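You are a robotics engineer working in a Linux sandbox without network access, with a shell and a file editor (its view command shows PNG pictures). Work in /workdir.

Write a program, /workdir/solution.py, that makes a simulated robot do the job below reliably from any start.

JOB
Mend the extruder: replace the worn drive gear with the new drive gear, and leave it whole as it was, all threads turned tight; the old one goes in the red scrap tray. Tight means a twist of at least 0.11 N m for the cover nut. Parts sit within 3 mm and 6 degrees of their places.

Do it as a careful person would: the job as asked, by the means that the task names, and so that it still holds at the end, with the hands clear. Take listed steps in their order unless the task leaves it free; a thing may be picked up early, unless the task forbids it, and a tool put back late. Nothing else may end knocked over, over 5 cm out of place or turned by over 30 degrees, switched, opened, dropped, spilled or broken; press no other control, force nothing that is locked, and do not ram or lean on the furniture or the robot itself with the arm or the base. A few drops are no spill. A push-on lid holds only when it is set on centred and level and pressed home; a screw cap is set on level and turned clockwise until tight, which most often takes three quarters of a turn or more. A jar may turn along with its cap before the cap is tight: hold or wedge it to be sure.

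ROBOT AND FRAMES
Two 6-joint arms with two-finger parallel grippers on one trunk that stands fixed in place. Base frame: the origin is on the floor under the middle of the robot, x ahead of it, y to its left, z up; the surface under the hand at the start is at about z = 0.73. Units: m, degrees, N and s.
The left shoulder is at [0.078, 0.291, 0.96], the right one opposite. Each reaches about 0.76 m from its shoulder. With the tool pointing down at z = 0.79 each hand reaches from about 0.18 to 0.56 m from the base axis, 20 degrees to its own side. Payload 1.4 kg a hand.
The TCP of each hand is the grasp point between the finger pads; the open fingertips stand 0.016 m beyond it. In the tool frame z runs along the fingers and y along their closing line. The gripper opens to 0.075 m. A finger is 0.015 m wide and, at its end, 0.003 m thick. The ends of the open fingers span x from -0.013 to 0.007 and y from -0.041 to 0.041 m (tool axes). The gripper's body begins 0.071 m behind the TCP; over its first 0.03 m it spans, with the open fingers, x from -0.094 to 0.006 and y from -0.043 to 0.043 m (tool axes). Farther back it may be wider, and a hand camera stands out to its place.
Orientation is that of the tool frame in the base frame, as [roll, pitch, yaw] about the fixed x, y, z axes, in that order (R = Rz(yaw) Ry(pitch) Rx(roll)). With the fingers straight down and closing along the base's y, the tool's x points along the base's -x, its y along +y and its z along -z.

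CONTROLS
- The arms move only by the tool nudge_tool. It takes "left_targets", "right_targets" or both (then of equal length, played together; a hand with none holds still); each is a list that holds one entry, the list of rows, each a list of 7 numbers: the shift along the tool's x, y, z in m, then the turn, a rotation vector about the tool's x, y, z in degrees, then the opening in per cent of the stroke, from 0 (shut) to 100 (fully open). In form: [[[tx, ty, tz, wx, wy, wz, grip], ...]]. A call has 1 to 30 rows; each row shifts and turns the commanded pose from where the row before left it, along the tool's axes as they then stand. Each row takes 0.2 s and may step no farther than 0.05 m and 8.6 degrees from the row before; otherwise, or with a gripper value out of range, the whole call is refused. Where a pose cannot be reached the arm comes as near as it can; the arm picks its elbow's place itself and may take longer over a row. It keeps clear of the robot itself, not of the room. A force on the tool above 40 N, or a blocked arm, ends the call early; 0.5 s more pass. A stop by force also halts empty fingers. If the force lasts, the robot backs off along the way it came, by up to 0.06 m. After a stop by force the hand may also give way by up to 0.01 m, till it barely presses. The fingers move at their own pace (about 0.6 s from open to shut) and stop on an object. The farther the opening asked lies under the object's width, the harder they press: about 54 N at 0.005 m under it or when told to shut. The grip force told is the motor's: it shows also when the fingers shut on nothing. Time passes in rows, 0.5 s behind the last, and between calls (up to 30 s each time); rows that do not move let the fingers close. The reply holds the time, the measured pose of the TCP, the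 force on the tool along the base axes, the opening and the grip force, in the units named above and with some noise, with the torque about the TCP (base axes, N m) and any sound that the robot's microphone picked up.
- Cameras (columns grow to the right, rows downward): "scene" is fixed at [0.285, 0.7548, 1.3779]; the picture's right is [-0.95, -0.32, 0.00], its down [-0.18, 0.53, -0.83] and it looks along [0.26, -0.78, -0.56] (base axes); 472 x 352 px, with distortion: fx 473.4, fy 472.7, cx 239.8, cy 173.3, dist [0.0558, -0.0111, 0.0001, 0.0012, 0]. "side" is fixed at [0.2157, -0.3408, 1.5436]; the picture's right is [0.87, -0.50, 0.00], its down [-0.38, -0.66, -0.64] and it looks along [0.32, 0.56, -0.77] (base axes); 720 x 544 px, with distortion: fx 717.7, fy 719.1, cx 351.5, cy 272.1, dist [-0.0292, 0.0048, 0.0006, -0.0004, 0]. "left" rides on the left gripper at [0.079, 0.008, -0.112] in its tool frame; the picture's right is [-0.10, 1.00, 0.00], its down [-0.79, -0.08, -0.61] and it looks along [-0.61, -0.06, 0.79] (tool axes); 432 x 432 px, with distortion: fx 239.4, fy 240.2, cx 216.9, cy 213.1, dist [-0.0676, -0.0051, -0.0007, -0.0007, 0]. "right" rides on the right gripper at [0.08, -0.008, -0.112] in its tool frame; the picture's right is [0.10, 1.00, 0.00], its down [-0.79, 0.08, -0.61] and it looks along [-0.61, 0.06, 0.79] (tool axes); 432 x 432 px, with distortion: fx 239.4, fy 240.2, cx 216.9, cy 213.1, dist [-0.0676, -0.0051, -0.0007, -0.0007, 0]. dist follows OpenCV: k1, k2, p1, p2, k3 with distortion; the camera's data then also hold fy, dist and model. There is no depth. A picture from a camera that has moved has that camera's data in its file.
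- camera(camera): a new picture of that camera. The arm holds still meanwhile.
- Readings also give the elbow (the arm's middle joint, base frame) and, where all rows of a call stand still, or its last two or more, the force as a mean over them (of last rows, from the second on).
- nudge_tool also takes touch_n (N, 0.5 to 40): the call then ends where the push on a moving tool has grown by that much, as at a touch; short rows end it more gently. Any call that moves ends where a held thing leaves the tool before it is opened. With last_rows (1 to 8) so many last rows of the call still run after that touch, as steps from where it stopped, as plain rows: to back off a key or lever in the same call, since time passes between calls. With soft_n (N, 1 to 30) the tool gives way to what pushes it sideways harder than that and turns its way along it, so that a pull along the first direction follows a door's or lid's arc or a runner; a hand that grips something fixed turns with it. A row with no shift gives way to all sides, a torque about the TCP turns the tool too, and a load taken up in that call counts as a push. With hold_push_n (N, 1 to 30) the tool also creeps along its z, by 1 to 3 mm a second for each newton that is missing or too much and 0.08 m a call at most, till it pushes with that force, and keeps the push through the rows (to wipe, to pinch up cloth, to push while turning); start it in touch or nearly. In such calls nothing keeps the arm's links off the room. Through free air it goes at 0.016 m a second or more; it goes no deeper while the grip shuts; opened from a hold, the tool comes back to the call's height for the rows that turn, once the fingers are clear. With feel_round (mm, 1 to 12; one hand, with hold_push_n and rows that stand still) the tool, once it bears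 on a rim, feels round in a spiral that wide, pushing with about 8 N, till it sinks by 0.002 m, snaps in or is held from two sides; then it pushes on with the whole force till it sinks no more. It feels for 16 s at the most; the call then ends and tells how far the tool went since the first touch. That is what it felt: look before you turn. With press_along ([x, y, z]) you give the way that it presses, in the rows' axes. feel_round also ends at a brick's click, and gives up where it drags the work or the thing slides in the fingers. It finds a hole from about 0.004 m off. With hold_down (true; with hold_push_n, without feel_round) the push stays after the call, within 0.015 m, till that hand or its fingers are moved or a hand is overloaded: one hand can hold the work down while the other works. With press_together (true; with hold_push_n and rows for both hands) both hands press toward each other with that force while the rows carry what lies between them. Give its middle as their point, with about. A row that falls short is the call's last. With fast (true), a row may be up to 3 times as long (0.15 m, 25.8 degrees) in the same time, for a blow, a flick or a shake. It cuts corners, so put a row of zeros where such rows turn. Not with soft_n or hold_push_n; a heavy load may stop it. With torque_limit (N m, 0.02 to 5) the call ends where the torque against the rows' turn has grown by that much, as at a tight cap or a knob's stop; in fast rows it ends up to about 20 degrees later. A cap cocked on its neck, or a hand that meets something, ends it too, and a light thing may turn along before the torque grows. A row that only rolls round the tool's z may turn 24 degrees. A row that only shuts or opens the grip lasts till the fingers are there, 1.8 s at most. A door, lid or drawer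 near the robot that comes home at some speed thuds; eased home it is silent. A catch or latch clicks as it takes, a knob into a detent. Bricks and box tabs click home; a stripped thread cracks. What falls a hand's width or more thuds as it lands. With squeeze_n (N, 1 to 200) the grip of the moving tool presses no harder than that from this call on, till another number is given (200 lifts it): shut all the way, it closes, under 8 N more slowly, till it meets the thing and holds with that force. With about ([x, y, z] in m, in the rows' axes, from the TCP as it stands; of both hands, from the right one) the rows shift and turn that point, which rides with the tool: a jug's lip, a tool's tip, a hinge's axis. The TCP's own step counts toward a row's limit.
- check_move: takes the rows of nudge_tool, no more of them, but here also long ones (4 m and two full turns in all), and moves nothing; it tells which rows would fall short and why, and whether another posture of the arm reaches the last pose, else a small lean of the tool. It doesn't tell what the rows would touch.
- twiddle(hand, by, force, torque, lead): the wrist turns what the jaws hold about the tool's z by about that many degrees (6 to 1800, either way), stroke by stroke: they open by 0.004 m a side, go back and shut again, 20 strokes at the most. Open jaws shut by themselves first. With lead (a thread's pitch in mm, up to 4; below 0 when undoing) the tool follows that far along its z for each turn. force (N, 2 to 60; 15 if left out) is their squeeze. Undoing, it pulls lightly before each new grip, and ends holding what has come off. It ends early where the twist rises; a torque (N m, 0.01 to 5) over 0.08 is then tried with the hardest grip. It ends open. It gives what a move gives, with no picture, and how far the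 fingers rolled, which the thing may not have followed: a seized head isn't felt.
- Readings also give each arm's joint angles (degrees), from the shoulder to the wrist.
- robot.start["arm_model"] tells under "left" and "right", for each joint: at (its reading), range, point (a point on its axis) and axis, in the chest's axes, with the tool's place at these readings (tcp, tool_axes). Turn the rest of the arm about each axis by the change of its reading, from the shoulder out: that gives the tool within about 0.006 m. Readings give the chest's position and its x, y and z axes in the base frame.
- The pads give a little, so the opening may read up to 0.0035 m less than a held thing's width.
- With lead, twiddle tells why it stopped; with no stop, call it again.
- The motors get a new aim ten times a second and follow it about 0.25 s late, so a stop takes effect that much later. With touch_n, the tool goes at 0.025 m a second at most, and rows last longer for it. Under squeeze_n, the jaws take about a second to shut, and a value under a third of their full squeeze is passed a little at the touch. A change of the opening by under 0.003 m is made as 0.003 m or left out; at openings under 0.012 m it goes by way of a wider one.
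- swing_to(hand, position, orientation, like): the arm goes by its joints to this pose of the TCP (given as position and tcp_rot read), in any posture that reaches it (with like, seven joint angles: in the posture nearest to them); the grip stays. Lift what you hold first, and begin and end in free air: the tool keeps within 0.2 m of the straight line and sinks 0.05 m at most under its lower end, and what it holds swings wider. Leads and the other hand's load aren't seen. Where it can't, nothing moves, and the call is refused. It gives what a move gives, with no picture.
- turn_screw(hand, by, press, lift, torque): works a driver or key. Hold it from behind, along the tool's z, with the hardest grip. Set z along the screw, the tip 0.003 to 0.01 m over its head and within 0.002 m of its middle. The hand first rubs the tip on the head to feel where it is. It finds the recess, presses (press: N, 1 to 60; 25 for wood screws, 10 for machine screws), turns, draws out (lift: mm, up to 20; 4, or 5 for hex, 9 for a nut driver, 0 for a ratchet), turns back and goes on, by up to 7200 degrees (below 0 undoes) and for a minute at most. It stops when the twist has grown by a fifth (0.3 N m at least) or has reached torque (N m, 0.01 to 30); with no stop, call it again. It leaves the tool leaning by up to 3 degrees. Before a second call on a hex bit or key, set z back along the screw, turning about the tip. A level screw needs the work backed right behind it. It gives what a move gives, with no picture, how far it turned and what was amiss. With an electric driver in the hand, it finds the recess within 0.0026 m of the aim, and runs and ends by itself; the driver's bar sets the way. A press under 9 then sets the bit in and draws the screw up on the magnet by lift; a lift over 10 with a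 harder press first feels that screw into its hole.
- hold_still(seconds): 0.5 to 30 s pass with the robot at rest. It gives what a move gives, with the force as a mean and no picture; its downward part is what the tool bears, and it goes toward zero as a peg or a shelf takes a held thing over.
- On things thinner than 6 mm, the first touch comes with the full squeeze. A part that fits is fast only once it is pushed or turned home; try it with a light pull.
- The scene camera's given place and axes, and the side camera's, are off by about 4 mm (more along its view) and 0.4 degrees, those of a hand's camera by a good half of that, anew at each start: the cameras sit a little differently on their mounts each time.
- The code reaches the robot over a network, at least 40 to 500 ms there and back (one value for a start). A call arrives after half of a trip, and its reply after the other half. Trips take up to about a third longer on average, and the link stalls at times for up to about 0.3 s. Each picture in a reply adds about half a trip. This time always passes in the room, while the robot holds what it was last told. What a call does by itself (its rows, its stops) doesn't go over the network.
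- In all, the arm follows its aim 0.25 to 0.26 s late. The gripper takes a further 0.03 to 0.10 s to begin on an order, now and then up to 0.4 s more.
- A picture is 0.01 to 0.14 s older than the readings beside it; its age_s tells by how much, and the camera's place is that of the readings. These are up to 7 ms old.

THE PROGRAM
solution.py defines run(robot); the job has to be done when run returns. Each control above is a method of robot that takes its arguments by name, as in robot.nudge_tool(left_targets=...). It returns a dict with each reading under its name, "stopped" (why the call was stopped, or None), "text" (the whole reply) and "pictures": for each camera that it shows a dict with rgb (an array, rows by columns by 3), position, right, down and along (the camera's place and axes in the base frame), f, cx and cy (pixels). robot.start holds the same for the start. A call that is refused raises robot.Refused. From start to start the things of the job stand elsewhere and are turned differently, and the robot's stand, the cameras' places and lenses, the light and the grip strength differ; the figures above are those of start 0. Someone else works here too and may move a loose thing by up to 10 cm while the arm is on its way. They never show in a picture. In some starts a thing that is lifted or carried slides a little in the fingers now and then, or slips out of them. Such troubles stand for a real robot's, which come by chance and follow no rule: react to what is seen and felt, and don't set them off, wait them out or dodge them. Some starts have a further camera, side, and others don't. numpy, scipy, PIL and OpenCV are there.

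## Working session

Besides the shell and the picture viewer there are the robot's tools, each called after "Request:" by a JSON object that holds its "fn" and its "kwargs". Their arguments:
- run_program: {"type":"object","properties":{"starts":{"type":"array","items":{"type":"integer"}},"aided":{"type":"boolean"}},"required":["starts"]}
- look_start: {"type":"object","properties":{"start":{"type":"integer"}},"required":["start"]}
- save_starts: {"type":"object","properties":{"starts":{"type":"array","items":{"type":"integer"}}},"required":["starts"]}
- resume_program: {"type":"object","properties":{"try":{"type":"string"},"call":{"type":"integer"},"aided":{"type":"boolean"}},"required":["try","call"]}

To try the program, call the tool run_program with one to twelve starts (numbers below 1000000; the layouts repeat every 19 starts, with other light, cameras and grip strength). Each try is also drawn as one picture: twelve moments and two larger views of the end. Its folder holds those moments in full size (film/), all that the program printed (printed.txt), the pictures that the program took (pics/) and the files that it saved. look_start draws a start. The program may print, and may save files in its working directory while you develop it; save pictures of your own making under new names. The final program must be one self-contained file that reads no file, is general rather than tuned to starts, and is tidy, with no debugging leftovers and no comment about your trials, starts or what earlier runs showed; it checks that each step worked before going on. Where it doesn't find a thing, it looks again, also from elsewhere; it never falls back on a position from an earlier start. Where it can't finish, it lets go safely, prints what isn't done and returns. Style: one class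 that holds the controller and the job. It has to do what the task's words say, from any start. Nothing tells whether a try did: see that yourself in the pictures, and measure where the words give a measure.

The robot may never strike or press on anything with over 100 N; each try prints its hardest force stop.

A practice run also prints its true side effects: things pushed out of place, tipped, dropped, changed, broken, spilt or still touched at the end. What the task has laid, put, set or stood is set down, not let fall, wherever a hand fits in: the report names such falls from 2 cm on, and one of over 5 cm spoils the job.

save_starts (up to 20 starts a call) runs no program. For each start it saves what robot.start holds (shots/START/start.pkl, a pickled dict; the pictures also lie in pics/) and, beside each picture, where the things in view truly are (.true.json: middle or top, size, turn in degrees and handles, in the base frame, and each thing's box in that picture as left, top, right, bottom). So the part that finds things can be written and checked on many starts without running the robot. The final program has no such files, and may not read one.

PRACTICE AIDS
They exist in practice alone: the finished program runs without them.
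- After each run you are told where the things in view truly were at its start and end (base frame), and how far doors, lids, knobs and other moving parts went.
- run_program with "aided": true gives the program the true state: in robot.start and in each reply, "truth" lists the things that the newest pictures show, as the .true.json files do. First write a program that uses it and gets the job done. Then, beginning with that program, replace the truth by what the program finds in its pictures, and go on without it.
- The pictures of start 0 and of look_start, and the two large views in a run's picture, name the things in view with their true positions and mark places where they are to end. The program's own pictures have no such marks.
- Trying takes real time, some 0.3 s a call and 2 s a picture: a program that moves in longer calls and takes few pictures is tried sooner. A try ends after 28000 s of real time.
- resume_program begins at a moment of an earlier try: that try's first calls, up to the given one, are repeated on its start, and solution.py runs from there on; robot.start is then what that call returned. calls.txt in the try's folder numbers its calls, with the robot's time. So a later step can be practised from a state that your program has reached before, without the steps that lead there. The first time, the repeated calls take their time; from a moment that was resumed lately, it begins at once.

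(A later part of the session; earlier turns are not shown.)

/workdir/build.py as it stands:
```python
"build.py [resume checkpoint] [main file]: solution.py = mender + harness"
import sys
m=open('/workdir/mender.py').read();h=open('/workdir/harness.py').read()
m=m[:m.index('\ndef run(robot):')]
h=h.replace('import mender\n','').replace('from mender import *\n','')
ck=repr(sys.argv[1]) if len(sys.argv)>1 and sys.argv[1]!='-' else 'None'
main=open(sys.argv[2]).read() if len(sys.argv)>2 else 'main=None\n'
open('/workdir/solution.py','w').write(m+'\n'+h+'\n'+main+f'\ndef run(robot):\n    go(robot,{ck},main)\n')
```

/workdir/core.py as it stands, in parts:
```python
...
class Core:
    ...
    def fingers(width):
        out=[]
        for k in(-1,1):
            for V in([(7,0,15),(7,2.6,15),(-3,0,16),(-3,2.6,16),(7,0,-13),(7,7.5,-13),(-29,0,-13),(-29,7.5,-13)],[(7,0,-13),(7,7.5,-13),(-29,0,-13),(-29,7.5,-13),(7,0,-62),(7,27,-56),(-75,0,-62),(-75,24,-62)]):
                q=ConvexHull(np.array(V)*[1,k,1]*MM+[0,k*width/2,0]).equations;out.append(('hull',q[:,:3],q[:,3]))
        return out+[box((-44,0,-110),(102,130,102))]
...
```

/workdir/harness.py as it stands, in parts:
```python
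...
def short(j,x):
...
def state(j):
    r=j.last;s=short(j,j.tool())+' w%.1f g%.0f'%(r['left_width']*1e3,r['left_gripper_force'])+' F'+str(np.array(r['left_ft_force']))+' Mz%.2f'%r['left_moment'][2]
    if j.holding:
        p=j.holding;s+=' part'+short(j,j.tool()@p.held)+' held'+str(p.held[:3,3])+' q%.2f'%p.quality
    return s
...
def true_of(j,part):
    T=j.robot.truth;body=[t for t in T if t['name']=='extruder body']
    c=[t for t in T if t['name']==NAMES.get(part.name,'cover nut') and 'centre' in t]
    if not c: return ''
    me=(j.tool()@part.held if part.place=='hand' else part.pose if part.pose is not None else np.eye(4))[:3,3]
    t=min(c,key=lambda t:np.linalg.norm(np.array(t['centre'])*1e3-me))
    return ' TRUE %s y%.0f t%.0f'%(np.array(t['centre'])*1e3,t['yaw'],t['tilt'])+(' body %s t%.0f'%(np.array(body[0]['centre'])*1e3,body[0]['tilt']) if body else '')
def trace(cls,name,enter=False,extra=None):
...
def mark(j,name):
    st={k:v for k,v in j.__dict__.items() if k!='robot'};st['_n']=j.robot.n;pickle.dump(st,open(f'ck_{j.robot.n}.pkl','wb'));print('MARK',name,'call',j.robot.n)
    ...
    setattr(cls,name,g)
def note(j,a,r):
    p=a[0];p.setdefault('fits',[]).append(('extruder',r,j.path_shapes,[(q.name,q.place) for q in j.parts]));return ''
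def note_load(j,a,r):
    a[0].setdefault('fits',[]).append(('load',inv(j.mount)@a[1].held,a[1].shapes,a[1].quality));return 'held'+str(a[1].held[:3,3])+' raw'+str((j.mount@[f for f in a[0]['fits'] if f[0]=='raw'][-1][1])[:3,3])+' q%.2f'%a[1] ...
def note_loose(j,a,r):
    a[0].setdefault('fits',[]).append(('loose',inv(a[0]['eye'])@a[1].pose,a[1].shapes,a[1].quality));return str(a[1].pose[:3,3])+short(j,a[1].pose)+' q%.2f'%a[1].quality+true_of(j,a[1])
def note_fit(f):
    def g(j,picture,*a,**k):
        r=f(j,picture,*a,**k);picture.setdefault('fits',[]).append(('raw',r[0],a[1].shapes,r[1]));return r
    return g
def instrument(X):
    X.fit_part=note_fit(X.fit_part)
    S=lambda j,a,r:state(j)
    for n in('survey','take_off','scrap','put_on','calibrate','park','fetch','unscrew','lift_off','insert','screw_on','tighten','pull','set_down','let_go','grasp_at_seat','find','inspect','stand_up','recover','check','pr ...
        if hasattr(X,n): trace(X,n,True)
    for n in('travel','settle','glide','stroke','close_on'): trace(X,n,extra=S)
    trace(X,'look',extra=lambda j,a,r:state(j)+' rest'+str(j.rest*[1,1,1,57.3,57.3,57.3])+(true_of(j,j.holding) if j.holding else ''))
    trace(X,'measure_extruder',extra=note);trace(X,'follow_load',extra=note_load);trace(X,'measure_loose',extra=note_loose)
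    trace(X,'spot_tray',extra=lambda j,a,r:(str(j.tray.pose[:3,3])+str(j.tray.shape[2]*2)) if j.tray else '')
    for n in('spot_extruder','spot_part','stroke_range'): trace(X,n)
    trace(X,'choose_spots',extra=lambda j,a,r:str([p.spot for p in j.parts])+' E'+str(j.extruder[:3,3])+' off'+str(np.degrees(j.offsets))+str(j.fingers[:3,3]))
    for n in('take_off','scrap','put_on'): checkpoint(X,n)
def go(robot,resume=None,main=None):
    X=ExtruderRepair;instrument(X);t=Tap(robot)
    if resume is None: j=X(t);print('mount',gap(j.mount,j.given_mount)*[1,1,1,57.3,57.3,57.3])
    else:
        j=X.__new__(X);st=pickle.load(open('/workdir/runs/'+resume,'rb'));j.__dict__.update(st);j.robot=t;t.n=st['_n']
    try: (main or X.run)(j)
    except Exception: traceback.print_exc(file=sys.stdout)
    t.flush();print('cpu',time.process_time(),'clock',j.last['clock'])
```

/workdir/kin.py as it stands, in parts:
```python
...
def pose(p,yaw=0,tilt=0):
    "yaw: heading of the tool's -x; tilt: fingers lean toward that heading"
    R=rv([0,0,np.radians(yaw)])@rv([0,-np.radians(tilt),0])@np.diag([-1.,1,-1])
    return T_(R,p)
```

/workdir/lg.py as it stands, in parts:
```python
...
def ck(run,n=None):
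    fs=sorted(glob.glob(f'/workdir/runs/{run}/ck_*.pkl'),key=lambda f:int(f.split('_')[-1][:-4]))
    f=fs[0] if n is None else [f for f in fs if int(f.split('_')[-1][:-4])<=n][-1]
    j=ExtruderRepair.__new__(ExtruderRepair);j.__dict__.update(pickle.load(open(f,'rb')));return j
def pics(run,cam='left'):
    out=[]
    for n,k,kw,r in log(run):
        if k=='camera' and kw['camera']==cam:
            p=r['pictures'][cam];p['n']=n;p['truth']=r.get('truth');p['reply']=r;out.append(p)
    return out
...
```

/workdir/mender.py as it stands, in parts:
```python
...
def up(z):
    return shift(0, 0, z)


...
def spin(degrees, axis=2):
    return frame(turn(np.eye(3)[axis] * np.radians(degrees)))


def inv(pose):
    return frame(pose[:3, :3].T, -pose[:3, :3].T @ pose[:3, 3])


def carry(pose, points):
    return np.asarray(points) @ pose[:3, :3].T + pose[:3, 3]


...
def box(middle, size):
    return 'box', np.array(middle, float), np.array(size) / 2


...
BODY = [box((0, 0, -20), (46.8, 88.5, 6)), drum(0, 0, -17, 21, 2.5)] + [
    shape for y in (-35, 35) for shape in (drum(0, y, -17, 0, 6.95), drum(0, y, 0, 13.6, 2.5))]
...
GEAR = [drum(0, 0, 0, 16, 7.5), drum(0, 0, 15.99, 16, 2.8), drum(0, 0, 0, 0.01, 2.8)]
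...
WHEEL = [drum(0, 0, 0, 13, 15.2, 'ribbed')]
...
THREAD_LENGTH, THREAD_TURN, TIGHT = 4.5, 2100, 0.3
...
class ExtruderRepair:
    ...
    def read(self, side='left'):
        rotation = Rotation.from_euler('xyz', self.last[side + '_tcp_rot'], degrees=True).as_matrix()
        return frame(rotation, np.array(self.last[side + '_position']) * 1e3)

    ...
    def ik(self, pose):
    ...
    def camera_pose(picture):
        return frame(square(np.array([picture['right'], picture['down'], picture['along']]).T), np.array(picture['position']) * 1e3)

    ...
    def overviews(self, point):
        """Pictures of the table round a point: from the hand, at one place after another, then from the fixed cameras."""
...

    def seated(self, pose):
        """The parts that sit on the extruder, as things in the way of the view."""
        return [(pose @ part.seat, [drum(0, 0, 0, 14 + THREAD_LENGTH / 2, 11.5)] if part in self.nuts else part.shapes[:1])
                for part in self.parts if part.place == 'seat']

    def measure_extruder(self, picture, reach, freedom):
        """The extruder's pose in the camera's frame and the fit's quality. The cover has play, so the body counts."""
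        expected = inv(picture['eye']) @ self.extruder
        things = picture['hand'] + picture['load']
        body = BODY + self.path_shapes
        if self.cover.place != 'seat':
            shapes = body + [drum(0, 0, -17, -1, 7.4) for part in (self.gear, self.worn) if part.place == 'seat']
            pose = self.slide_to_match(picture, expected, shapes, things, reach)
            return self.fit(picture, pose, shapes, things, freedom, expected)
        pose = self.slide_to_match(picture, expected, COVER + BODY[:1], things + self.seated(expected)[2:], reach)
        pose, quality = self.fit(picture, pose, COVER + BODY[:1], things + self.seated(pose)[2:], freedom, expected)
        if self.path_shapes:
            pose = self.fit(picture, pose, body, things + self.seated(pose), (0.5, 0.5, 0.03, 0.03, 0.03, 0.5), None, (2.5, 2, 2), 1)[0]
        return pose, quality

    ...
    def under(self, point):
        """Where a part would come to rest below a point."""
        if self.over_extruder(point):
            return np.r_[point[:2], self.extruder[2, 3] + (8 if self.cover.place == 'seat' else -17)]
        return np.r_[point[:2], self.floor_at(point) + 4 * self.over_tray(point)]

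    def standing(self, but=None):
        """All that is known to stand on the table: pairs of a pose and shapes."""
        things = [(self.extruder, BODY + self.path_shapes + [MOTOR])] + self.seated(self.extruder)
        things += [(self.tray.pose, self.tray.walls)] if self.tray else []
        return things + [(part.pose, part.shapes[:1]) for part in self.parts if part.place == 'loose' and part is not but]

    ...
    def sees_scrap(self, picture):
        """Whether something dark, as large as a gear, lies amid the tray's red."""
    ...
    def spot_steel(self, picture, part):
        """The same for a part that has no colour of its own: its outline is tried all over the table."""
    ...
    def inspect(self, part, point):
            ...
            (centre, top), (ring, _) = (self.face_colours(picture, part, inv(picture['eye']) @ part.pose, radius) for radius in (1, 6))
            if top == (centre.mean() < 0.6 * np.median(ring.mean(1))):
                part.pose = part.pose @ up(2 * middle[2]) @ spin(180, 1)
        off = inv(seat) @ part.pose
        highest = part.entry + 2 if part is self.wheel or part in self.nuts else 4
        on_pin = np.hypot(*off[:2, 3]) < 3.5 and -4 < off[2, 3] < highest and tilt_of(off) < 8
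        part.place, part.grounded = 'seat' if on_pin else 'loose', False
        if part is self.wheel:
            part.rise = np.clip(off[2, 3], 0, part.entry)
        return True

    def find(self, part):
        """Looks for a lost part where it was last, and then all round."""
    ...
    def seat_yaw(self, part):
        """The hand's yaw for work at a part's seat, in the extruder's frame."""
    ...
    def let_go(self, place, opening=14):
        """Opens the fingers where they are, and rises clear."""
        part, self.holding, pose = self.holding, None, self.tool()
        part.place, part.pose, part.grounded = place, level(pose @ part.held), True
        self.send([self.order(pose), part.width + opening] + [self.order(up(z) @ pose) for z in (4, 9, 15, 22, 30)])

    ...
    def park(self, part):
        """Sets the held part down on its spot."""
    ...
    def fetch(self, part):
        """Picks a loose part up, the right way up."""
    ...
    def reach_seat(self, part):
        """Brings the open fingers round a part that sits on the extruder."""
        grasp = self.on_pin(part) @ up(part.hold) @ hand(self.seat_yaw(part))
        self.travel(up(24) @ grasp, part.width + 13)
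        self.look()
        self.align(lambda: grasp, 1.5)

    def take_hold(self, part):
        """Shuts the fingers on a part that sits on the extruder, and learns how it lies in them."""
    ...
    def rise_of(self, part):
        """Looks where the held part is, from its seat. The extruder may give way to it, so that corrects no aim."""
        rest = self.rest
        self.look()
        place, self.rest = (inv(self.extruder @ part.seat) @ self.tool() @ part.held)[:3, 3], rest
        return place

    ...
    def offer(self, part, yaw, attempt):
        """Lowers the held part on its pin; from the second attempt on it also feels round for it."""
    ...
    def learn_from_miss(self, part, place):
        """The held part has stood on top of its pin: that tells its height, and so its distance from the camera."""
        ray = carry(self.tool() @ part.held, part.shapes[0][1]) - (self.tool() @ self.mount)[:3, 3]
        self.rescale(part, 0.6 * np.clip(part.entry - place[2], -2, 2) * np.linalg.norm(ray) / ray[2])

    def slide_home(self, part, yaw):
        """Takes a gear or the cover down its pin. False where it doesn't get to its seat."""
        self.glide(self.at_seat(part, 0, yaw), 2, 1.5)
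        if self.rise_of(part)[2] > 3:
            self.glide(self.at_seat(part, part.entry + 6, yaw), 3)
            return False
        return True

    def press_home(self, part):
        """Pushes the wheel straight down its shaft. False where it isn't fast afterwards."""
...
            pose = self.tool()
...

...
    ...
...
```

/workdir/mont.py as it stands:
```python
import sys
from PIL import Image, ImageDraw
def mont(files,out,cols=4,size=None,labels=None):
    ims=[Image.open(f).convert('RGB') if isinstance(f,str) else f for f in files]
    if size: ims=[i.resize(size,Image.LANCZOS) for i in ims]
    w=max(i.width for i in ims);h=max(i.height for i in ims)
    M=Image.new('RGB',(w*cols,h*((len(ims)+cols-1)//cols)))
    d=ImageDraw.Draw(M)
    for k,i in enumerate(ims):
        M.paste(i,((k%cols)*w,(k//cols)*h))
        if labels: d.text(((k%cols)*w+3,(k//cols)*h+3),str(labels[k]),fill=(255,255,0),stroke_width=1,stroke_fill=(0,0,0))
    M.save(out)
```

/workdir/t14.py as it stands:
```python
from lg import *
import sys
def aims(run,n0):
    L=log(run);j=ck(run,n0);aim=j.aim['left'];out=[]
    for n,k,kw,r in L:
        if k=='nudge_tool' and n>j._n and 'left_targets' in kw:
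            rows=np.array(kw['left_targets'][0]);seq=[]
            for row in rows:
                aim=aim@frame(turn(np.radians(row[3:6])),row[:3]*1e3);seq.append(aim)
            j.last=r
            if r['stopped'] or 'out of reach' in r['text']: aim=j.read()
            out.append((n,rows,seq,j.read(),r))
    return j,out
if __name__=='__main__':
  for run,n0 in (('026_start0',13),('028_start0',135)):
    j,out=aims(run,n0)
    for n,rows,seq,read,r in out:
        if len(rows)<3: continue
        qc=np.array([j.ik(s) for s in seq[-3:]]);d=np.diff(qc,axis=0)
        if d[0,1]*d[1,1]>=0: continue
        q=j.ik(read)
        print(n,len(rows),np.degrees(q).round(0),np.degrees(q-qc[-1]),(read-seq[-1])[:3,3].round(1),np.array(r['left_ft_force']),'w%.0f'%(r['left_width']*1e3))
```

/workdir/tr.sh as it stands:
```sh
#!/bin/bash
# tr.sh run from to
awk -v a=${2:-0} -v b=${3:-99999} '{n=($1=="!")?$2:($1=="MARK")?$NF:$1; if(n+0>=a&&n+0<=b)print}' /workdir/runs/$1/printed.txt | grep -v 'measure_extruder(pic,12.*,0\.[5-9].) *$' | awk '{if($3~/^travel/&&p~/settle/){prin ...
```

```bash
        for pushes in (np.r_[np.linspace(2, 28, 14), 28, 28], np.linspace(28, 0, 6)):
            pose = self.tool()
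            self.send([self.order(pose, push) for push in pushes])
        self.glide(self.tool())
        return self.rise_of(part)[2] < 2.5 and not self.pull(part, 5)

    def catch_thread(self, nut):
        """Turns the held nut a little way on. False where a light pull then takes it off."""
        low, start = self.stroke_range(nut)[0], self.tool()
        axis, angle = frame(place=(start @ nut.held)[:3, 3]), min(yaw_of(start) - low, 70)
        self.send([self.order(axis @ spin(-yaw) @ inv(axis) @ start, 1.5, 0.3 * (-1) ** k) for k, yaw in enumerate(np.linspace(0, angle, 11))])
        if self.pull(nut, 7):
            return False
        nut.rise = THREAD_LENGTH * (1 - angle / THREAD_TURN)
        return True

    def tighten(self, nut, low):
        """Turns on in small steps with the hardest grip. True once the twist reads tight twice running."""
        axis = frame(place=(self.extruder @ nut.seat)[:3, 3])
        self.send([0])
        pose, readings = self.tool(), []
        for yaw in np.arange(6, yaw_of(pose) - low, 6):
            self.send([self.order(axis @ spin(-yaw) @ inv(axis) @ pose)] * 3)
            readings.append(self.last['left_moment'][2])
            if len(readings) > 1 and min(readings[-2:]) > TIGHT - 0.04 and readings[-1] > TIGHT:
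                return True
        return False

    def screw_down(self, nut):
        """Turns a nut that has caught its thread till it is tight."""
        low, high = self.stroke_range(nut)
        for _ in range(int(1.6 * THREAD_TURN / (high - low)) + 3):
            if not self.stroke(nut, high, low, **({'torque_limit': 0.2} if nut.rise < 0.3 * THREAD_LENGTH else {})) and self.tighten(nut, low):
                nut.rise = 0
                nut.held, self.holding = inv(self.tool()) @ self.on_pin(nut), nut
                return
        raise RuntimeError(f'the {nut.name} does not get tight')

    # ------------------------------------------------------------------ the job

    def calibrate(self, guess):
        """Learns the extruder's pose and the arm's offsets from several views. False where the guess was wrong."""
        self.extruder, views = guess, []
        natural = self.heading(guess[:2, 3] - self.arm.points[0, :2])

        def misses(x):
            extruder = frame(place=x[6:9]) @ guess @ spin(np.degrees(x[9]))
            errors = [gap(self.fk(joints + x[:6]) @ shift(*x[10:]), extruder @ tool) / np.repeat([0.7, 0.014], 3) for joints, tool in views]
            return np.r_[np.ravel(errors), x / np.r_[[0.04] * 6, 20, 20, 4, 0.1, 3, 3, 3]]

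        for back, height, yaw, lean in ((30, 110, 0, 10), (0, 65, 0, 20), (15, 60, 75, 20), (15, 60, -75, 20), (60, 60, -20, 26)):
            self.travel(frame(place=self.extruder[:3, 3]) @ spin(natural) @ shift(-back, 0, height) @ hand(yaw, lean), 75)
            picture = self.snap()
            if not views:
                self.extruder = guess = (self.spot_extruder(picture) or [guess])[0]
            pose, quality = self.measure_extruder(picture, 24, (15, 15, 15, 3, 3, 5))
            if quality > 0.5:
                views.append((picture['joints'], inv(pose) @ inv(self.mount)))
                x = least_squares(misses, np.zeros(13), x_scale=[0.01] * 6 + [1, 1, 1, 0.01, 1, 1, 1]).x
                self.offsets, self.fingers = x[:6], shift(*x[10:])
                self.extruder = frame(place=x[6:9]) @ guess @ spin(np.degrees(x[9]))
            elif not views and not back:
                return False
        return len(views) > 2

    def survey(self, _):
        """Finds the extruder and the tray, and picks spots for the parts."""
        self.park_right_arm()
        first = [self.snap_fixed(name, self.robot.start['pictures'][name]) for name in self.fixed_cameras]
        pictures = chain(first, self.overviews(self.read()[:3, 3] + (150, 0, 0)))
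        if not any(self.calibrate(guess) for picture in pictures for guess in self.spot_extruder(picture)[:1]):
            raise RuntimeError('the extruder is not to be found')
        self.find_tray(first)
        view = self.view_of_table()
        self.gear.pose = next((shift(*point) for picture in (view, *first) for point in self.spot_coloured(picture, self.gear)
                               if not self.over_extruder(point, 15)), None)
        for part in (self.cover, *self.nuts, self.wheel):
            self.choose_spot(view, part)

    def take(self, part):
        """Gets a part into the fingers, wherever it is."""
        if part.place == 'seat':
            self.lift_off(part)
        elif part.place != 'hand':
            self.fetch(part)

    def take_off(self, part):
        if part.place != 'loose' or self.over_extruder(part.pose[:3, 3], 10):
            self.take(part)
            self.park(part)

    def learn_filament_path(self):
        """Sees on which side of the shaft the filament runs, now that the cover is off."""
        self.travel(self.extruder @ up(50) @ hand(self.seat_yaw(self.worn) / 2), 75, False)
        picture, fits = self.snap(), []
        for half_turn in (np.eye(4), spin(180)):
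            self.path_shapes = [(kind, carry(half_turn, middle), half) for kind, middle, half in FILAMENT_PATH]
            fits.append((self.measure_extruder(picture, 14, (3, 3, 3, 1, 1, 2))[1], self.path_shapes))
        self.path_shapes = max(fits, key=lambda fit: fit[0])[1]

    def plan_drop(self, part):
        """The tool's pose for setting the held part down in the tray, on the tray's near side."""
        slack = np.maximum(self.tray.half - 33, 0)
        near = np.clip(carry(inv(self.tray.pose), self.arm.points[0])[:2], -slack, slack)
        point = carry(self.tray.pose, (*near, 4 + part.hold))
        pose = self.plan_grasp(point, part.width + 8, leans=(20, 25, 30, 35, 40, 45), room=0)
        if pose is None:
            raise RuntimeError('the tray is out of reach')
        return up(point[2] - part.hold - (pose @ part.held)[2, 3]) @ pose

    def scrap(self, part):
        if not self.path_shapes:
            self.learn_filament_path()
        if part.place == 'tray' or part.place == 'loose' and self.over_tray(part.pose[:3, 3]):
            part.place = 'tray'
            return
        self.take(part)
        for _ in range(3):
            self.find_tray()
            pose = self.plan_drop(part)
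            self.travel(up(30) @ pose)
            tray = self.spot_tray(self.snap())
            if tray and np.linalg.norm(gap(tray.pose, self.tray.pose)[:3]) < 20:
                break
        self.settle(up(10) @ pose)
        self.set_down(pose)
        self.let_go('tray', 8)
        if not self.sees_scrap(self.find_tray()):
            self.lose(part, part.pose)

    def put_on(self, part):
        """Sets a part on its pin and makes it fast there."""
        nut, yaw = part in self.nuts, self.seat_yaw(part)
        if part.place == 'seat':
            if not nut and part is not self.wheel:
                return
            self.reach_seat(part)
            self.take_hold(part)
        elif part.place != 'hand':
            self.fetch(part)
        for attempt in range(12):
            if nut and part.rise < THREAD_LENGTH:
                break
            self.offer(part, yaw + 25 * nut, attempt)
            place = self.rise_of(part)
            if not nut and place[2] > part.entry - 2.5:
                self.learn_from_miss(part, place)
            elif self.catch_thread(part) if nut else self.press_home(part) if part is self.wheel else self.slide_home(part, yaw):
                break
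            elif nut:
                self.learn_from_miss(part, place)
        else:
            raise RuntimeError(f'the {part.name} does not go on its pin')
        if nut:
            self.screw_down(part)
        self.let_go('seat', 10)

    def do(self, step, part):
        """Does a step, and takes it up again from where things lie when its part gets away."""
        for _ in range(8):
            try:
                if part and part.place == 'lost':
                    self.find(part)
                return getattr(self, step)(part)
            except LookupError as trouble:
                print(f'Trying again: {trouble}.')
        raise RuntimeError('too many attempts')

    def withdraw(self):
        """Sets down or lets go what is held, and takes the hand clear."""
        if self.holding and self.over_extruder(self.tool()[:3, 3]) and self.rise_of(self.holding)[2] < self.holding.entry - 2:
            self.let_go('seat', 10)
        elif self.holding:
            self.park(self.holding)
        self.send([self.opening + 10])
        self.travel(frame(self.tool()[:3, :3], (*self.tool()[:2, 3], TABLE_IN_BASE + 200)), None, False)

    def run(self):
        troubles = RuntimeError, LookupError, self.robot.Refused
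        try:
            while self.steps:
                self.do(*self.steps[0])
                self.steps.pop(0)
            print('The extruder is mended.')
        except troubles as trouble:
            left = (step.replace('_', ' ') + (f' the {part.name}' if part else '') for step, part in self.steps)
            print(f'Stopped: {trouble}. Not done:', ', '.join(left))
        try:
            self.withdraw()
        except troubles as trouble:
            print(f'The hand is not clear: {trouble}.')


def run(robot):
    ExtruderRepair(robot).run()
E
python3 edit1.py && python3 -c "import mender" && wc -l mender.py
```

```text
1333 mender.py
```

```bash
cd /workdir; cat > ed.py <<'E'
class Ed:
    def __init__(s,f='/workdir/mender.py'): s.f=f;s.s=open(f).read()
    def rep(s,a,b,n=1):
        assert s.s.count(a)==n,(a,s.s.count(a));s.s=s.s.replace(a,b)
    def between(s,a,b,new):
        assert s.s.count(a)==1,(a,s.s.count(a));i=s.s.index(a);k=s.s.index(b,i+1);s.s=s.s[:i]+new+s.s[k:]
    def save(s): compile(s.s,s.f,'exec');open(s.f,'w').write(s.s)
E
python3 - <<'E'
from ed import Ed
e=Ed()
e.between("    def seated(","    def measure_extruder(",'''    def seated(self, pose, parts):
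        """Those of the parts that sit on the extruder, as things in the way."""
        return [(pose @ part.seat @ up(part.rise), part.shapes[:1]) for part in parts if part.place == 'seat']

''')
e.rep("self.seated(expected)[2:]","self.seated(expected, on_top)")
e.rep("self.seated(pose)[2:]","self.seated(pose, on_top)")
e.rep("things + self.seated(pose), (0.5","things + self.seated(pose, self.parts), (0.5")
e.rep("        body = BODY + self.path_shapes\n","        body, on_top = BODY + self.path_shapes, [*self.nuts, self.wheel]\n")
e.rep("self.seated(self.extruder)","self.seated(self.extruder, self.parts)")
e.rep("""            part.rise = np.clip(off[2, 3], 0, part.entry)
""","""            part.rise = np.clip(off[2, 3], 0, part.entry)
        elif part in self.nuts and not on_pin:
            part.rise = THREAD_LENGTH
""")
e.between("    def put_on(","    def do(",'''    def drive_home(self, part, yaw):
        """Makes the held part fast, once it is lowered on its pin. False where it is not on."""
        place = self.rise_of(part)
        if part in self.nuts:
            if part.rise < THREAD_LENGTH or self.catch_thread(part):
                self.screw_down(part)
                return True
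        elif place[2] < part.entry - 2.5:
            return self.press_home(part) if part is self.wheel else self.slide_home(part, yaw)
        self.learn_from_miss(part, place)
        return False

    def put_on(self, part):
        """Sets a part on its pin and makes it fast there."""
        yaw, on_pin = self.seat_yaw(part) + 25 * (part in self.nuts), part.place == 'seat'
        if on_pin and part in (self.gear, self.cover):
            return
        if on_pin:
            self.reach_seat(part)
            self.take_hold(part)
        elif part.place != 'hand':
            self.fetch(part)
        for attempt in range(12):
            if attempt or not on_pin:
                self.offer(part, yaw, attempt)
            if self.drive_home(part, yaw):
                part.rise = 0
                return self.let_go('seat', 10)
        raise RuntimeError(f'the {part.name} does not go on its pin')

''')
e.rep("""                nut.rise = 0
                nut.held, self.holding""","""                nut.held, self.holding""")
e.save()
h=Ed('/workdir/harness.py')
h.between("def note(j","def go(",'''def note(j,a,r):
    p=a[0];p.setdefault('fits',[]).append(('extruder',r,j.path_shapes,[(q.name,q.place) for q in j.parts]));return ''
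def note_load(j,a,r):
    a[0].setdefault('fits',[]).append(('load',inv(j.mount)@a[1].held,a[1].shapes,a[1].quality));return 'held'+str(a[1].held[:3,3])+' raw'+str((j.mount@[f for f in a[0]['fits'] if f[0]=='raw'][-1][1])[:3,3])+' q%.2f'%a[1].quality
def note_loose(j,a,r):
    if a[1].pose is None: return 'q%.2f'%a[1].quality
    a[0].setdefault('fits',[]).append(('loose',inv(a[0]['eye'])@a[1].pose,a[1].shapes,a[1].quality));return str(carry(a[1].pose,a[1].shapes[0][1]))+short(j,a[1].pose)+' q%.2f'%a[1].quality+true_of(j,a[1])
def note_fit(f):
    def g(j,picture,*a,**k):
        r=f(j,picture,*a,**k);picture.setdefault('fits',[]).append(('raw',r[0],a[1].shapes,r[1]));return r
    return g
def instrument(X):
    X.fit_part=note_fit(X.fit_part)
    S=lambda j,a,r:state(j)
    for n in('survey','take_off','scrap','put_on','calibrate','park','fetch','pick_up','tip_over','unscrew','lift_off','offer','drive_home','catch_thread','screw_down','tighten','pull','set_down','let_go','reach_seat','find','inspect','press_home','slide_home','withdraw','find_extruder'):
        if hasattr(X,n): trace(X,n,True)
    for n in('travel','settle','glide','stroke','close_on'): trace(X,n,extra=S)
    trace(X,'look',extra=lambda j,a,r:state(j)+' rest'+str(j.rest*[1,1,1,57.3,57.3,57.3])+(true_of(j,j.holding) if j.holding else ''))
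    trace(X,'measure_extruder',extra=note);trace(X,'follow_load',extra=note_load);trace(X,'measure_loose',extra=note_loose)
    trace(X,'spot_tray',extra=lambda j,a,r:(str(r.pose[:3,3])+str(r.half*2)) if r else '')
    trace(X,'rescale',extra=lambda j,a,r:'size %.2f'%a[0].shapes[0][2][0])
    for n in('spot_extruder','spot_coloured','spot_steel','sees_scrap'): trace(X,n)
    trace(X,'choose_spot',extra=lambda j,a,r:str(a[1].spot)+' E'+str(j.extruder[:3,3])+' off'+str(np.degrees(j.offsets))+str(j.fingers[:3,3]))
    f=X.do
    def do(j,step,part):
        mark(j,step+' '+short(j,part));return f(j,step,part)
    X.do=do
def upgrade(j):
    if hasattr(j,'doubt'): return
    j.doubt=1.0
    for p in j.parts:
        p.entry-=p.seat[2,3];p.sized=True;p.rise=THREAD_LENGTH if p in j.nuts and p.place!='seat' else 0.0
        if p in (j.gear,j.worn): p.shapes=GEAR
    j.wheel.shapes=WHEEL
    l,w=j.tray.shape[2][:2]*2;j.tray.half=np.array([l,w])/2
    j.tray.walls=[wall for k in (-1, 1) for wall in (box((k * (l / 2 - 3), 0, 11), (6, w, 22)),box((0, k * (w / 2 - 3), 11), (l, 6, 22)))]
''')
h.rep("j.robot=t;t.n=st['_n']","j.robot=t;t.n=st['_n'];upgrade(j)")
h.save()
E
grep -n "in self.nuts\|in (self.gear" mender.py | head -5
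cat > u6.py <<'E'
from lg import *
import harness,time
from t14 import aims
def prep(j,p):
    p['joints']=j.ik(j.camera_pose(p)@inv(j.given_mount));return p
j=ck('026_start0',114);harness.upgrade(j)
P={p['n']:p for p in pics('026_start0')}
for n in (93,98,109,116):
    p=P[n];
    for part in (j.nuts[0],j.nuts[1],j.worn):
        old=part.place;part.place='lost';t=time.time();r=j.spot_steel(p,part);part.place=old
        print(n,part.name,part.pose[:3,3],[x.round() for x in r[:4]],'%.1fs'%(time.time()-t))
E
python3 u6.py
```

```text
171:                      + [('scrap', self.worn)] + [('put_on', p) for p in (self.gear, self.cover, *self.nuts, self.wheel)])
615:            shapes = body + [drum(0, 0, -17, -1, 7.4) for part in (self.gear, self.worn) if part.place == 'seat']
804:        if part is self.wheel or part in self.nuts:
809:        highest = part.entry + 2 if part is self.wheel or part in self.nuts else 4
814:        elif part in self.nuts and not on_pin:
93 cover nut 1 [371.5 187.9 733.1] [array([625.,  99., 746.]), array([669., 131., 737.]), array([637., 509., 737.]), array([664.,  57., 737.])] 2.6s
93 cover nut 2 [371.8 111.6 734.3] [array([625.,  99., 746.]), array([669., 131., 737.]), array([637., 509., 737.]), array([664.,  57., 737.])] 2.4s
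93 worn gear [593.5  -2.1 756.4] [array([626., 101., 746.]), array([665., 267., 737.]), array([655.,  61., 746.]), array([556., 153., 746.])] 0.9s
98 cover nut 1 [371.5 187.9 733.1] [array([638., -76., 746.]), array([544., -14., 750.]), array([573.,  38., 750.]), array([672.,  -1., 737.])] 3.8s
98 cover nut 2 [371.8 111.6 734.3] [array([638., -76., 746.]), array([544., -14., 750.]), array([573.,  38., 750.]), array([672.,  -1., 737.])] 3.8s
98 worn gear [593.5  -2.1 756.4] [array([579.,  37., 750.]), array([530., 114., 790.]), array([598., -85., 746.]), array([620.,  12., 750.])] 1.4s
109 cover nut 1 [371.5 187.9 733.1] [array([657., 327., 746.]), array([685.,  71., 737.]), array([588., 124., 746.]), array([683., -36., 737.])] 1.9s
109 cover nut 2 [371.8 111.6 734.3] [array([657., 327., 746.]), array([685.,  71., 737.]), array([588., 124., 746.]), array([683., -36., 737.])] 1.8s
109 worn gear [593.5  -2.1 756.4] [array([597., 159., 746.]), array([630., 191., 746.]), array([678.,  13., 737.]), array([529., 104., 790.])] 0.7s
116 cover nut 1 [371.5 187.9 733.1] [array([664.,  16., 737.]), array([674.,  57., 737.]), array([668.,  88., 737.])] 3.0s
116 cover nut 2 [371.8 111.6 734.3] [array([664.,  16., 737.]), array([674.,  57., 737.]), array([668.,  88., 737.])] 2.9s
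116 worn gear [593.5  -2.1 756.4] [array([597.,  -5., 750.])] 1.1s
```

```bash
cd /workdir; cat > m1.py <<'E'
def main(j):
    def safe(f,*a):
        try: return f(*a)
        except (LookupError,RuntimeError) as e: print('EXC',repr(e))
    safe(j.do,'put_on',j.wheel)
    n=j.nuts[1]
    safe(j.take,n)
    n.spot=j.under(j.extruder[:3,3]+(-70,-90,0));j.park(n)
    for p in j.overviews(n.pose[:3,3]+(-70,50,0)):
        print('SEES',j.sees_scrap(p))
    n.place='lost';safe(j.find,n)
    n=j.nuts[0]
    n.pose=n.pose@up(14)@spin(180,1)
    safe(j.tip_over,n);print('POSE',n.pose)
    if n.place=='loose':
        n.pose=n.pose@up(14)@spin(180,1)
        safe(j.tip_over,n);print('POSE',n.pose)
E
python3 build.py 026_start0/ck_135.pkl m1.py
```

```text
(no output)
```

Request:
{"fn": "resume_program", "kwargs": {"try": "026_start0", "call": 135, "aided": true}}

```text
start 0: the program ran to its end; ended at 539 s after 51 calls; force stops 0; side effects: none; picture: runs/029_start0/film.png
truly, at the start (base frame, m): new drive gear middle [0.47, -0.035, 0.747], turned -105.0 degrees; extruder cover middle [0.525, 0.13, 0.804], turned -90.0 degrees; cover nut middle [0.525, 0.165, 0.815], turned -90.0 degrees; cover nut middle [0.525, 0.095, 0.815], turned -90.0 degrees; feed wheel middle [0.525, 0.13, 0.819], turned -90.0 degrees; red scrap tray top [0.577, -0.01, 0.743], turned 153.0 degrees; extruder body middle [0.525, 0.13, 0.78], turned -90.0 degrees; printer repair board middle [0.535, 0.13, 0.741], turned -90.0 degrees; scrap tray middle [0.577, -0.01, 0.75], turned 153.0 degrees
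truly, at the end (base frame, m): new drive gear middle [0.524, 0.13, 0.791], turned -158.0 degrees; extruder cover middle [0.5, 0.308, 0.743], turned 1.0 degrees; cover nut middle [0.287, 0.133, 0.737], turned -43.0 degrees; cover nut middle [0.457, 0.039, 0.746], turned -2.0 degrees; feed wheel middle [0.525, 0.13, 0.819], turned -90.0 degrees; worn drive gear middle [0.588, 0.0, 0.751], turned -13.0 degrees; red scrap tray top [0.577, -0.01, 0.743], turned 152.0 degrees; extruder body middle [0.525, 0.13, 0.78], turned -90.0 degrees; printer repair board middle [0.535, 0.13, 0.741], turned -90.0 degrees; scrap tray middle [0.577, -0.01, 0.75], turned 152.0 degrees; yellow bench cloth middle [0.606, -0.333, 0.749], its own corners [[0.542, -0.266, 0.739], [0.591, -0.337, 0.73], [0.579, -0.379, 0.742], [0.66, -0.262, 0.731]], 25% lying open; extruder leaflet middle [0.806, 0.156, 0.863], turned -94.0 degrees; pink screen cloth middle [0.605, 0.563, 0.751], its own corners [[0.566, 0.651, 0.732], [0.589, 0.56, 0.731], [0.641, 0.497, 0.731], [0.622, 0.595, 0.78]], 20% lying open
 4.2  0.  19.7] q0.60
 167  499  let_go(loose)
 169  505 travel(<-137.1 -41.3 93.3 y-33 t1>,75,False) ->  <-136.6 -40.6 90.6 y-33 t1> w75.0 g0 F[ 0.7  0.1 -1.4] Mz-0.03
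 170  505 sees_scrap(pic) -> True 
SEES True
 171  508 travel(<-197.7 -171.6 93.3 y-52 t1>,75,False) ->  <-197.5 -173.1 94.8 y-52 t2> w75.0 g0 F[-0.6  0.2  0.5] Mz0.00
 172  508 sees_scrap(pic) -> True 
SEES True
 173  512 travel(<-196.8 89.2 93.3 y-17 t1>,75,False) ->  <-195.6 89.8 93.3 y-17 t1> w75.0 g0 F[ 1.3 -0.1 -0.4] Mz0.02
 174  512 sees_scrap(pic) -> False 
SEES False
 175  515 travel(<-287.4 -41.4 93.3 y-50 t1>,75,False) ->  <-287.1 -41.4 93.8 y-50 t2> w75.0 g0 F[-0.4  0.7  0.7] Mz-0.01
 176  515 sees_scrap(pic) -> False 
SEES False
 177  515 sees_scrap(pic) -> True 
SEES True
 178  515 sees_scrap(pic) -> True 
SEES True
 178  515 find(cover nut 2)
 178  515  inspect(cover nut 2,[462.1  37.1 745.7])
 179  522   travel(<-71.4 -88.6 -13.0 y-33 t20>,41.00,False) ->  <-70.9 -89.6 -9.2 y-33 t20> w41.0 g0 F[ 0.3 -0.2  0. ] Mz-0.02
 180  522   measure_loose(pic,cover nut 2,26,3) -> True [460.8  39.2 756. ]<-69.9 -88.4 -57.7 y-0 t0> q0.70 TRUE [457.  39. 746.] y-2 t0 body [525. 130. 780.] t0
 180  522  inspect(cover nut 2,[462.1  37.1 745.7]) -> True 
 180  522 tip_over(cover nut 1)
 181  527  travel(<-128.4 69.7 93.3 y-17 t1>,75,False) ->  <-127.3 69.2 91.5 y-17 t1> w75.0 g0 F[-0.2 -0.5 -0.2] Mz0.03
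 182  527  choose_spot(pic,cover nut 1,(-35,-30,-25)) ->  [370.6 112.7 736.7] E[530.6 127.7 806.7] off[-0.  -2.2  1.8 -2.1 -0.2 -1. ][-1.   0.3  5.3]
 182  527  pick_up(cover nut 1,[371.5 187.9 751.1],None,(40,35,30))
 183  534    settle(<-166.9 63.2 -27.6 y-20 t40>) ->  <-166.5 63.2 -27.3 y-20 t40> w41.0 g0 F[-0.6  0.3 -0.2] Mz-0.02
 183  534   travel(<-166.9 63.2 -27.6 y-20 t40>,41.00) ->  <-166.5 63.2 -27.3 y-20 t40> w41.0 g0 F[-0.6  0.3 -0.2] Mz-0.02
 184  534   measure_loose(pic,cover nut 1,24,0.10) -> True [371.2 187.1 740.2]<-159.3 59.7 -59.6 y-5 t0> q0.79 TRUE [369. 188. 737.] y-46 t0 body [525. 130. 780.] t0
 185  538   settle(<-167.3 62.5 -55.6 y-20 t40>) ->  <-166.8 62.2 -55.3 y-20 t40> w41.0 g0 F[-0.2 -0.1  0.6] Mz0.01
 186  538   measure_loose(pic,cover nut 1,8,0.10) -> False [371.2 187.1 740.2]<-159.3 59.7 -59.6 y-5 t0> q0.52 TRUE [287. 133. 737.] y-43 t0 body [525. 130. 780.] t0
EXC LookupError('the cover nut 1 is not where it should be')
POSE [[ -1.    0.1   0.  371.2]
 [  0.1   1.   -0.  187.2]
 [ -0.   -0.   -1.  747.2]
 [  0.    0.    0.    1. ]]
cpu 4.734633166 clock 538.5
```

```bash
cd /workdir; W=200 ./tr.sh 029_start0 135 400
```

```text
MARK put_on feed wheel call 135
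 135 422 put_on(feed wheel)
 135 422 fetch(feed wheel)
 135 422 pick_up(feed wheel,[371.8 37.5 755.9],None,(20,26,32,38))
 136 429 travel(<-161.5 -87.8 -22.9 y-40 t20>,48.00) -> <-161.9 -86.8 -23.5 y-40 t20> w47.6 g0 F[ 0.6 -1.4 -1.2] Mz0.02
 137 429 measure_loose(pic,feed wheel,24,0.10) -> True [371.4 36.7 742.9]<-159.3 -90.8 -70.4 y14 t0> q0.89 TRUE [368. 39. 736.] y-75 t0 body [525. 130. 780.] t0
 138 434 settle(<-161.9 -88.6 -50.9 y-40 t20>) -> <-162.3 -88.8 -51.0 y-40 t20> w47.6 g0 F[-0.5 0. 0.4] Mz0.01
 139 434 measure_loose(pic,feed wheel,8,0.10) -> True [372. 37.4 742.8]<-158.7 -90.1 -70.4 y14 t0> q0.85 TRUE [368. 39. 736.] y-75 t0 body [525. 130. 780.] t0
 140 436 close_on(feed wheel,<-158.7 -90.1 -70.4 y14 t0>) -> <-162.0 -89.1 -50.5 y-40 t20> w28.7 g53 F[-0.1 0.4 0.9] Mz0.01
 141 436 measure_loose(pic,feed wheel,6,0.10) -> True [372. 35.9 742.8]<-158.7 -91.6 -70.4 y14 t0> q0.80 TRUE [368. 38. 737.] y-75 t0 body [525. 130. 780.] t0
 141 436 offer(feed wheel,-55,0)
 142 443 travel(<-2.6 3.3 63.4 y-55 t20>) -> <-2.9 2.8 63.3 y-55 t20> w28.7 g53 F[ 0.5 -0.2 -0.7] Mz0.00 part<-0.2 -0.5 43.4 y-0 t0> held[ 2.9 0.2 20.2] q0.80
 143 443 follow_load(pic,feed wheel) -> held[ 2.7 -0. 20.3] raw[ 2.6 -0. 20.4] q0.86
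 143 443 look() -> pic <-2.7 1.9 63.5 y-56 t20> w28.7 g53 F[ 0.5 -0.2 -0.7] Mz0.00 part<-0.3 -1.7 43.5 y-1 t1> held[ 2.7 -0. 20.3] q0.86 rest[ 0.2 -0.9 0.2 0.4 0.4 -0.9] TRUE [525. 128. 849.] y
 144 447 settle(<-2.6 3.6 47.5 y-55 t20>) -> <-3.2 3.2 47.5 y-55 t20> w28.7 g53 F[-0.1 0.4 0.3] Mz-0.01 part<-0.6 -0.4 27.5 y-0 t0> held[ 2.7 -0. 20.3] q0.86
 145 447 follow_load(pic,feed wheel) -> held[ 2.6 0. 20.4] raw[ 2.4 -0. 20.8] q0.79
 145 447 look() -> pic <-3.3 3.5 47.3 y-55 t20> w28.7 g53 F[-0.1 0.4 0.3] Mz-0.01 part<-0.5 -0.2 27.3 y0 t0> held[ 2.6 0. 20.4] q0.79 rest[ 0. -0.6 0.1 0.4 0.2 -0.7] TRUE [525. 129. 834.] y
 146 452 glide(<-2.7 3.7 35.6 y-55 t20>,1.50,1.00) -> <-3.1 4.1 34.3 y-55 t20> w28.7 g54 F[-0.5 0.5 -0.6] Mz0.04 part<-0.5 0.5 14.2 y0 t0> held[ 2.6 0. 20.4] q0.79
 146 452 drive_home(feed wheel,-55)
 147 452 follow_load(pic,feed wheel) -> held[ 2.6 -0.1 20.4] raw[ 2.7 -0.1 20.4] q0.83
 147 452 look() -> pic <-3.0 4.3 34.9 y-55 t20> w28.7 g54 F[-0.5 0.5 -0.6] Mz0.04 part<-0.5 0.6 14.8 y-0 t0> held[ 2.6 -0.1 20.4] q0.83 rest[ 0.1 -0.5 0.7 0.5 0.1 -0.8] TRUE [525. 130. 821.] y-
 147 452 press_home(feed wheel)
 ! 148 None heard: snap
 150 461 glide(<-2.8 4.5 32.6 y-55 t20>) -> <-2.5 4.7 33.1 y-55 t20> w28.7 g53 F[-0.8 -0.1 -0.1] Mz-0.05 part<0.2 1.2 13.0 y-0 t1> held[ 2.6 -0.1 20.4] q0.83
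 151 461 follow_load(pic,feed wheel) -> held[ 2.5 0. 20.4] raw[ 2.3 0. 20.7] q0.75
 151 461 look() -> pic <-2.9 3.7 33.5 y-55 t20> w28.7 g53 F[-0.8 -0.1 -0.1] Mz-0.05 part<0.0 0.3 13.4 y-0 t1> held[ 2.5 0. 20.4] q0.75 rest[-0.4 -1.6 0.5 1. 0.1 -0.7] TRUE [525. 131. 819.] y
 151 461 pull(feed wheel,5)
 152 461 follow_load(pic,feed wheel) -> held[ 2.4 0. 20.5] raw[ 2.2 0. 20.9] q0.82
 152 461 look() -> pic <-3.2 3.8 33.4 y-55 t20> w28.7 g53 F[-0.8 -0.1 -0.1] Mz-0.05 part<-0.1 0.2 13.3 y-0 t1> held[ 2.4 0. 20.5] q0.82 rest[-0.6 -1.6 0.4 0.9 -0.2 -0.7] TRUE [525. 131. 819.]
 153 465 glide(<-2.5 4.7 38.1 y-55 t20>) -> <-2.1 4.8 33.5 y-55 t20> w28.7 g53 F[ 0.1 0. -1.9] Mz0.01 part<0.9 1.2 13.4 y-1 t1> held[ 2.4 0. 20.5] q0.82
 154 465 follow_load(pic,feed wheel) -> held[ 2.4 -0.1 20.5] raw[ 2.2 -0.1 20.8] q0.78
 154 465 look() -> pic <-3.0 3.4 32.8 y-55 t20> w28.7 g53 F[ 0.1 0. -1.9] Mz0.01 part<0.2 -0.2 12.7 y1 t2> held[ 2.4 -0.1 20.5] q0.78 rest[-0.9 -2.1 -0.6 0.8 -0.5 -0.3] TRUE [526. 131. 819.] y
 155 468 glide(<-2.5 4.7 33.1 y-55 t20>) -> <-2.3 4.9 33.2 y-55 t20> w28.7 g54 F[-0.7 0.2 -0.6] Mz0.02 part<0.6 1.2 13.1 y0 t1> held[ 2.4 -0.1 20.5] q0.78
 155 468 pull(feed wheel,5) -> False 
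 155 468 press_home(feed wheel) -> True 
 155 468 drive_home(feed wheel,-55) -> True 
 155 468 let_go(seat,10)
 156 471 fetch(cover nut 2)
 156 471 pick_up(cover nut 2,[371.8 111.6 754.3],None,(20,26,32,38))
 157 477 travel(<-161.7 -14.2 -24.5 y-31 t20>,41.00) -> <-161.2 -14.5 -23.9 y-31 t20> w39.7 g0 F[-0.2 0.4 0.9] Mz0.00
 158 477 measure_loose(pic,cover nut 2,24,0.10) -> True [371.3 111.7 741.3]<-159.3 -15.8 -72.5 y-21 t0> q0.77 TRUE [368. 113. 737.] y0 t0 body [525. 130. 780.] t0
 159 481 settle(<-162.2 -13.9 -52.5 y-31 t20>) -> <-161.5 -14.3 -52.0 y-31 t20> w39.7 g0 F[-0.9 0.7 -0.9] Mz0.02
 160 481 measure_loose(pic,cover nut 2,8,0.10) -> True [371.6 112.5 741.4]<-159.0 -15.1 -72.4 y-21 t1> q0.69 TRUE [368. 113. 737.] y0 t0 body [525. 130. 780.] t0
 161 484 close_on(cover nut 2,<-159.0 -15.1 -72.4 y-21 t1>) -> <-161.6 -14.4 -52.1 y-31 t20> w21.4 g53 F[0.2 0.6 0.2] Mz0.00
 162 484 measure_loose(pic,cover nut 2,6,0.10) -> True [371.6 111.7 741.4]<-159.0 -16.0 -72.3 y-21 t1> q0.68 TRUE [368. 113. 737.] y1 t0 body [525. 130. 780.] t0
 162 484 park(cover nut 2)
 164 492 travel(<-72.5 -88.6 -28.7 y-33 t20>) -> <-72.9 -88.3 -28.6 y-33 t20> w21.4 g54 F[-0.4 0.6 -1.1] Mz0.00 part<-70.5 -89.6 -48.9 y-22 t0> held[ 4.2 0.1 20. ] q0.68
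 165 492 follow_load(pic,cover nut 2) -> held[ 4.2 0. 19.7] raw[ 4.2 -0.1 19.7] q0.60
 165 492 set_down(<-72.4 -88.6 -41.1 y-33 t20>)
 166 496 glide(<-72.4 -88.6 -42.1 y-33 t20>,3) -> <-71.0 -88.9 -39.3 y-33 t20> w21.4 g53 F[0.1 0.5 1.8] Mz0.02 part<-68.7 -90.2 -59.2 y-21 t0> held[ 4.2 0. 19.7] q0.60
 167 499 glide(<-72.4 -88.6 -46.1 y-33 t20>,4) -> <-70.9 -89.2 -39.5 y-33 t20> w21.4 g53 F[ 0.2 -0.3 3.1] Mz0.00 part<-68.6 -90.5 -59.4 y-21 t0> held[ 4.2 0. 19.7] q0.60
 167 499 let_go(loose)
 169 505 travel(<-137.1 -41.3 93.3 y-33 t1>,75,False) -> <-136.6 -40.6 90.6 y-33 t1> w75.0 g0 F[ 0.7 0.1 -1.4] Mz-0.03
 170 505 sees_scrap(pic) -> True 
 171 508 travel(<-197.7 -171.6 93.3 y-52 t1>,75,False) -> <-197.5 -173.1 94.8 y-52 t2> w75.0 g0 F[-0.6 0.2 0.5] Mz0.00
 172 508 sees_scrap(pic) -> True 
 173 512 travel(<-196.8 89.2 93.3 y-17 t1>,75,False) -> <-195.6 89.8 93.3 y-17 t1> w75.0 g0 F[ 1.3 -0.1 -0.4] Mz0.02
 174 512 sees_scrap(pic) -> False 
 175 515 travel(<-287.4 -41.4 93.3 y-50 t1>,75,False) -> <-287.1 -41.4 93.8 y-50 t2> w75.0 g0 F[-0.4 0.7 0.7] Mz-0.01
 176 515 sees_scrap(pic) -> False 
 177 515 sees_scrap(pic) -> True 
 178 515 sees_scrap(pic) -> True 
 178 515 find(cover nut 2)
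 178 515 inspect(cover nut 2,[462.1 37.1 745.7])
 179 522 travel(<-71.4 -88.6 -13.0 y-33 t20>,41.00,False) -> <-70.9 -89.6 -9.2 y-33 t20> w41.0 g0 F[ 0.3 -0.2 0. ] Mz-0.02
 180 522 measure_loose(pic,cover nut 2,26,3) -> True [460.8 39.2 756. ]<-69.9 -88.4 -57.7 y-0 t0> q0.70 TRUE [457. 39. 746.] y-2 t0 body [525. 130. 780.] t0
 180 522 inspect(cover nut 2,[462.1 37.1 745.7]) -> True 
 180 522 tip_over(cover nut 1)
 181 527 travel(<-128.4 69.7 93.3 y-17 t1>,75,False) -> <-127.3 69.2 91.5 y-17 t1> w75.0 g0 F[-0.2 -0.5 -0.2] Mz0.03
 182 527 choose_spot(pic,cover nut 1,(-35,-30,-25)) -> [370.6 112.7 736.7] E[530.6 127.7 806.7] off[-0. -2.2 1.8 -2.1 -0.2 -1. ][-1. 0.3 5.3]
 182 527 pick_up(cover nut 1,[371.5 187.9 751.1],None,(40,35,30))
 183 534 travel(<-166.9 63.2 -27.6 y-20 t40>,41.00) -> <-166.5 63.2 -27.3 y-20 t40> w41.0 g0 F[-0.6 0.3 -0.2] Mz-0.02
 184 534 measure_loose(pic,cover nut 1,24,0.10) -> True [371.2 187.1 740.2]<-159.3 59.7 -59.6 y-5 t0> q0.79 TRUE [369. 188. 737.] y-46 t0 body [525. 130. 780.] t0
 185 538 settle(<-167.3 62.5 -55.6 y-20 t40>) -> <-166.8 62.2 -55.3 y-20 t40> w41.0 g0 F[-0.2 -0.1 0.6] Mz0.01
 186 538 measure_loose(pic,cover nut 1,8,0.10) -> False [371.2 187.1 740.2]<-159.3 59.7 -59.6 y-5 t0> q0.52 TRUE [287. 133. 737.] y-43 t0 body [525. 130. 780.] t0
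```

```bash
cd /workdir; cat > t15.py <<'E'
from lg import *
P={p['n']:p for p in pics('029_start0')}
W=Image.new('RGB',(3*432,2*432))
for k,n in enumerate((170,172,174,176,180,186)): W.paste(Image.fromarray(P[n]['rgb']).rotate(180),(k%3*432,k//3*432))
W.save('pics/a.png')
E
python3 t15.py
```

```text
(no output)
```

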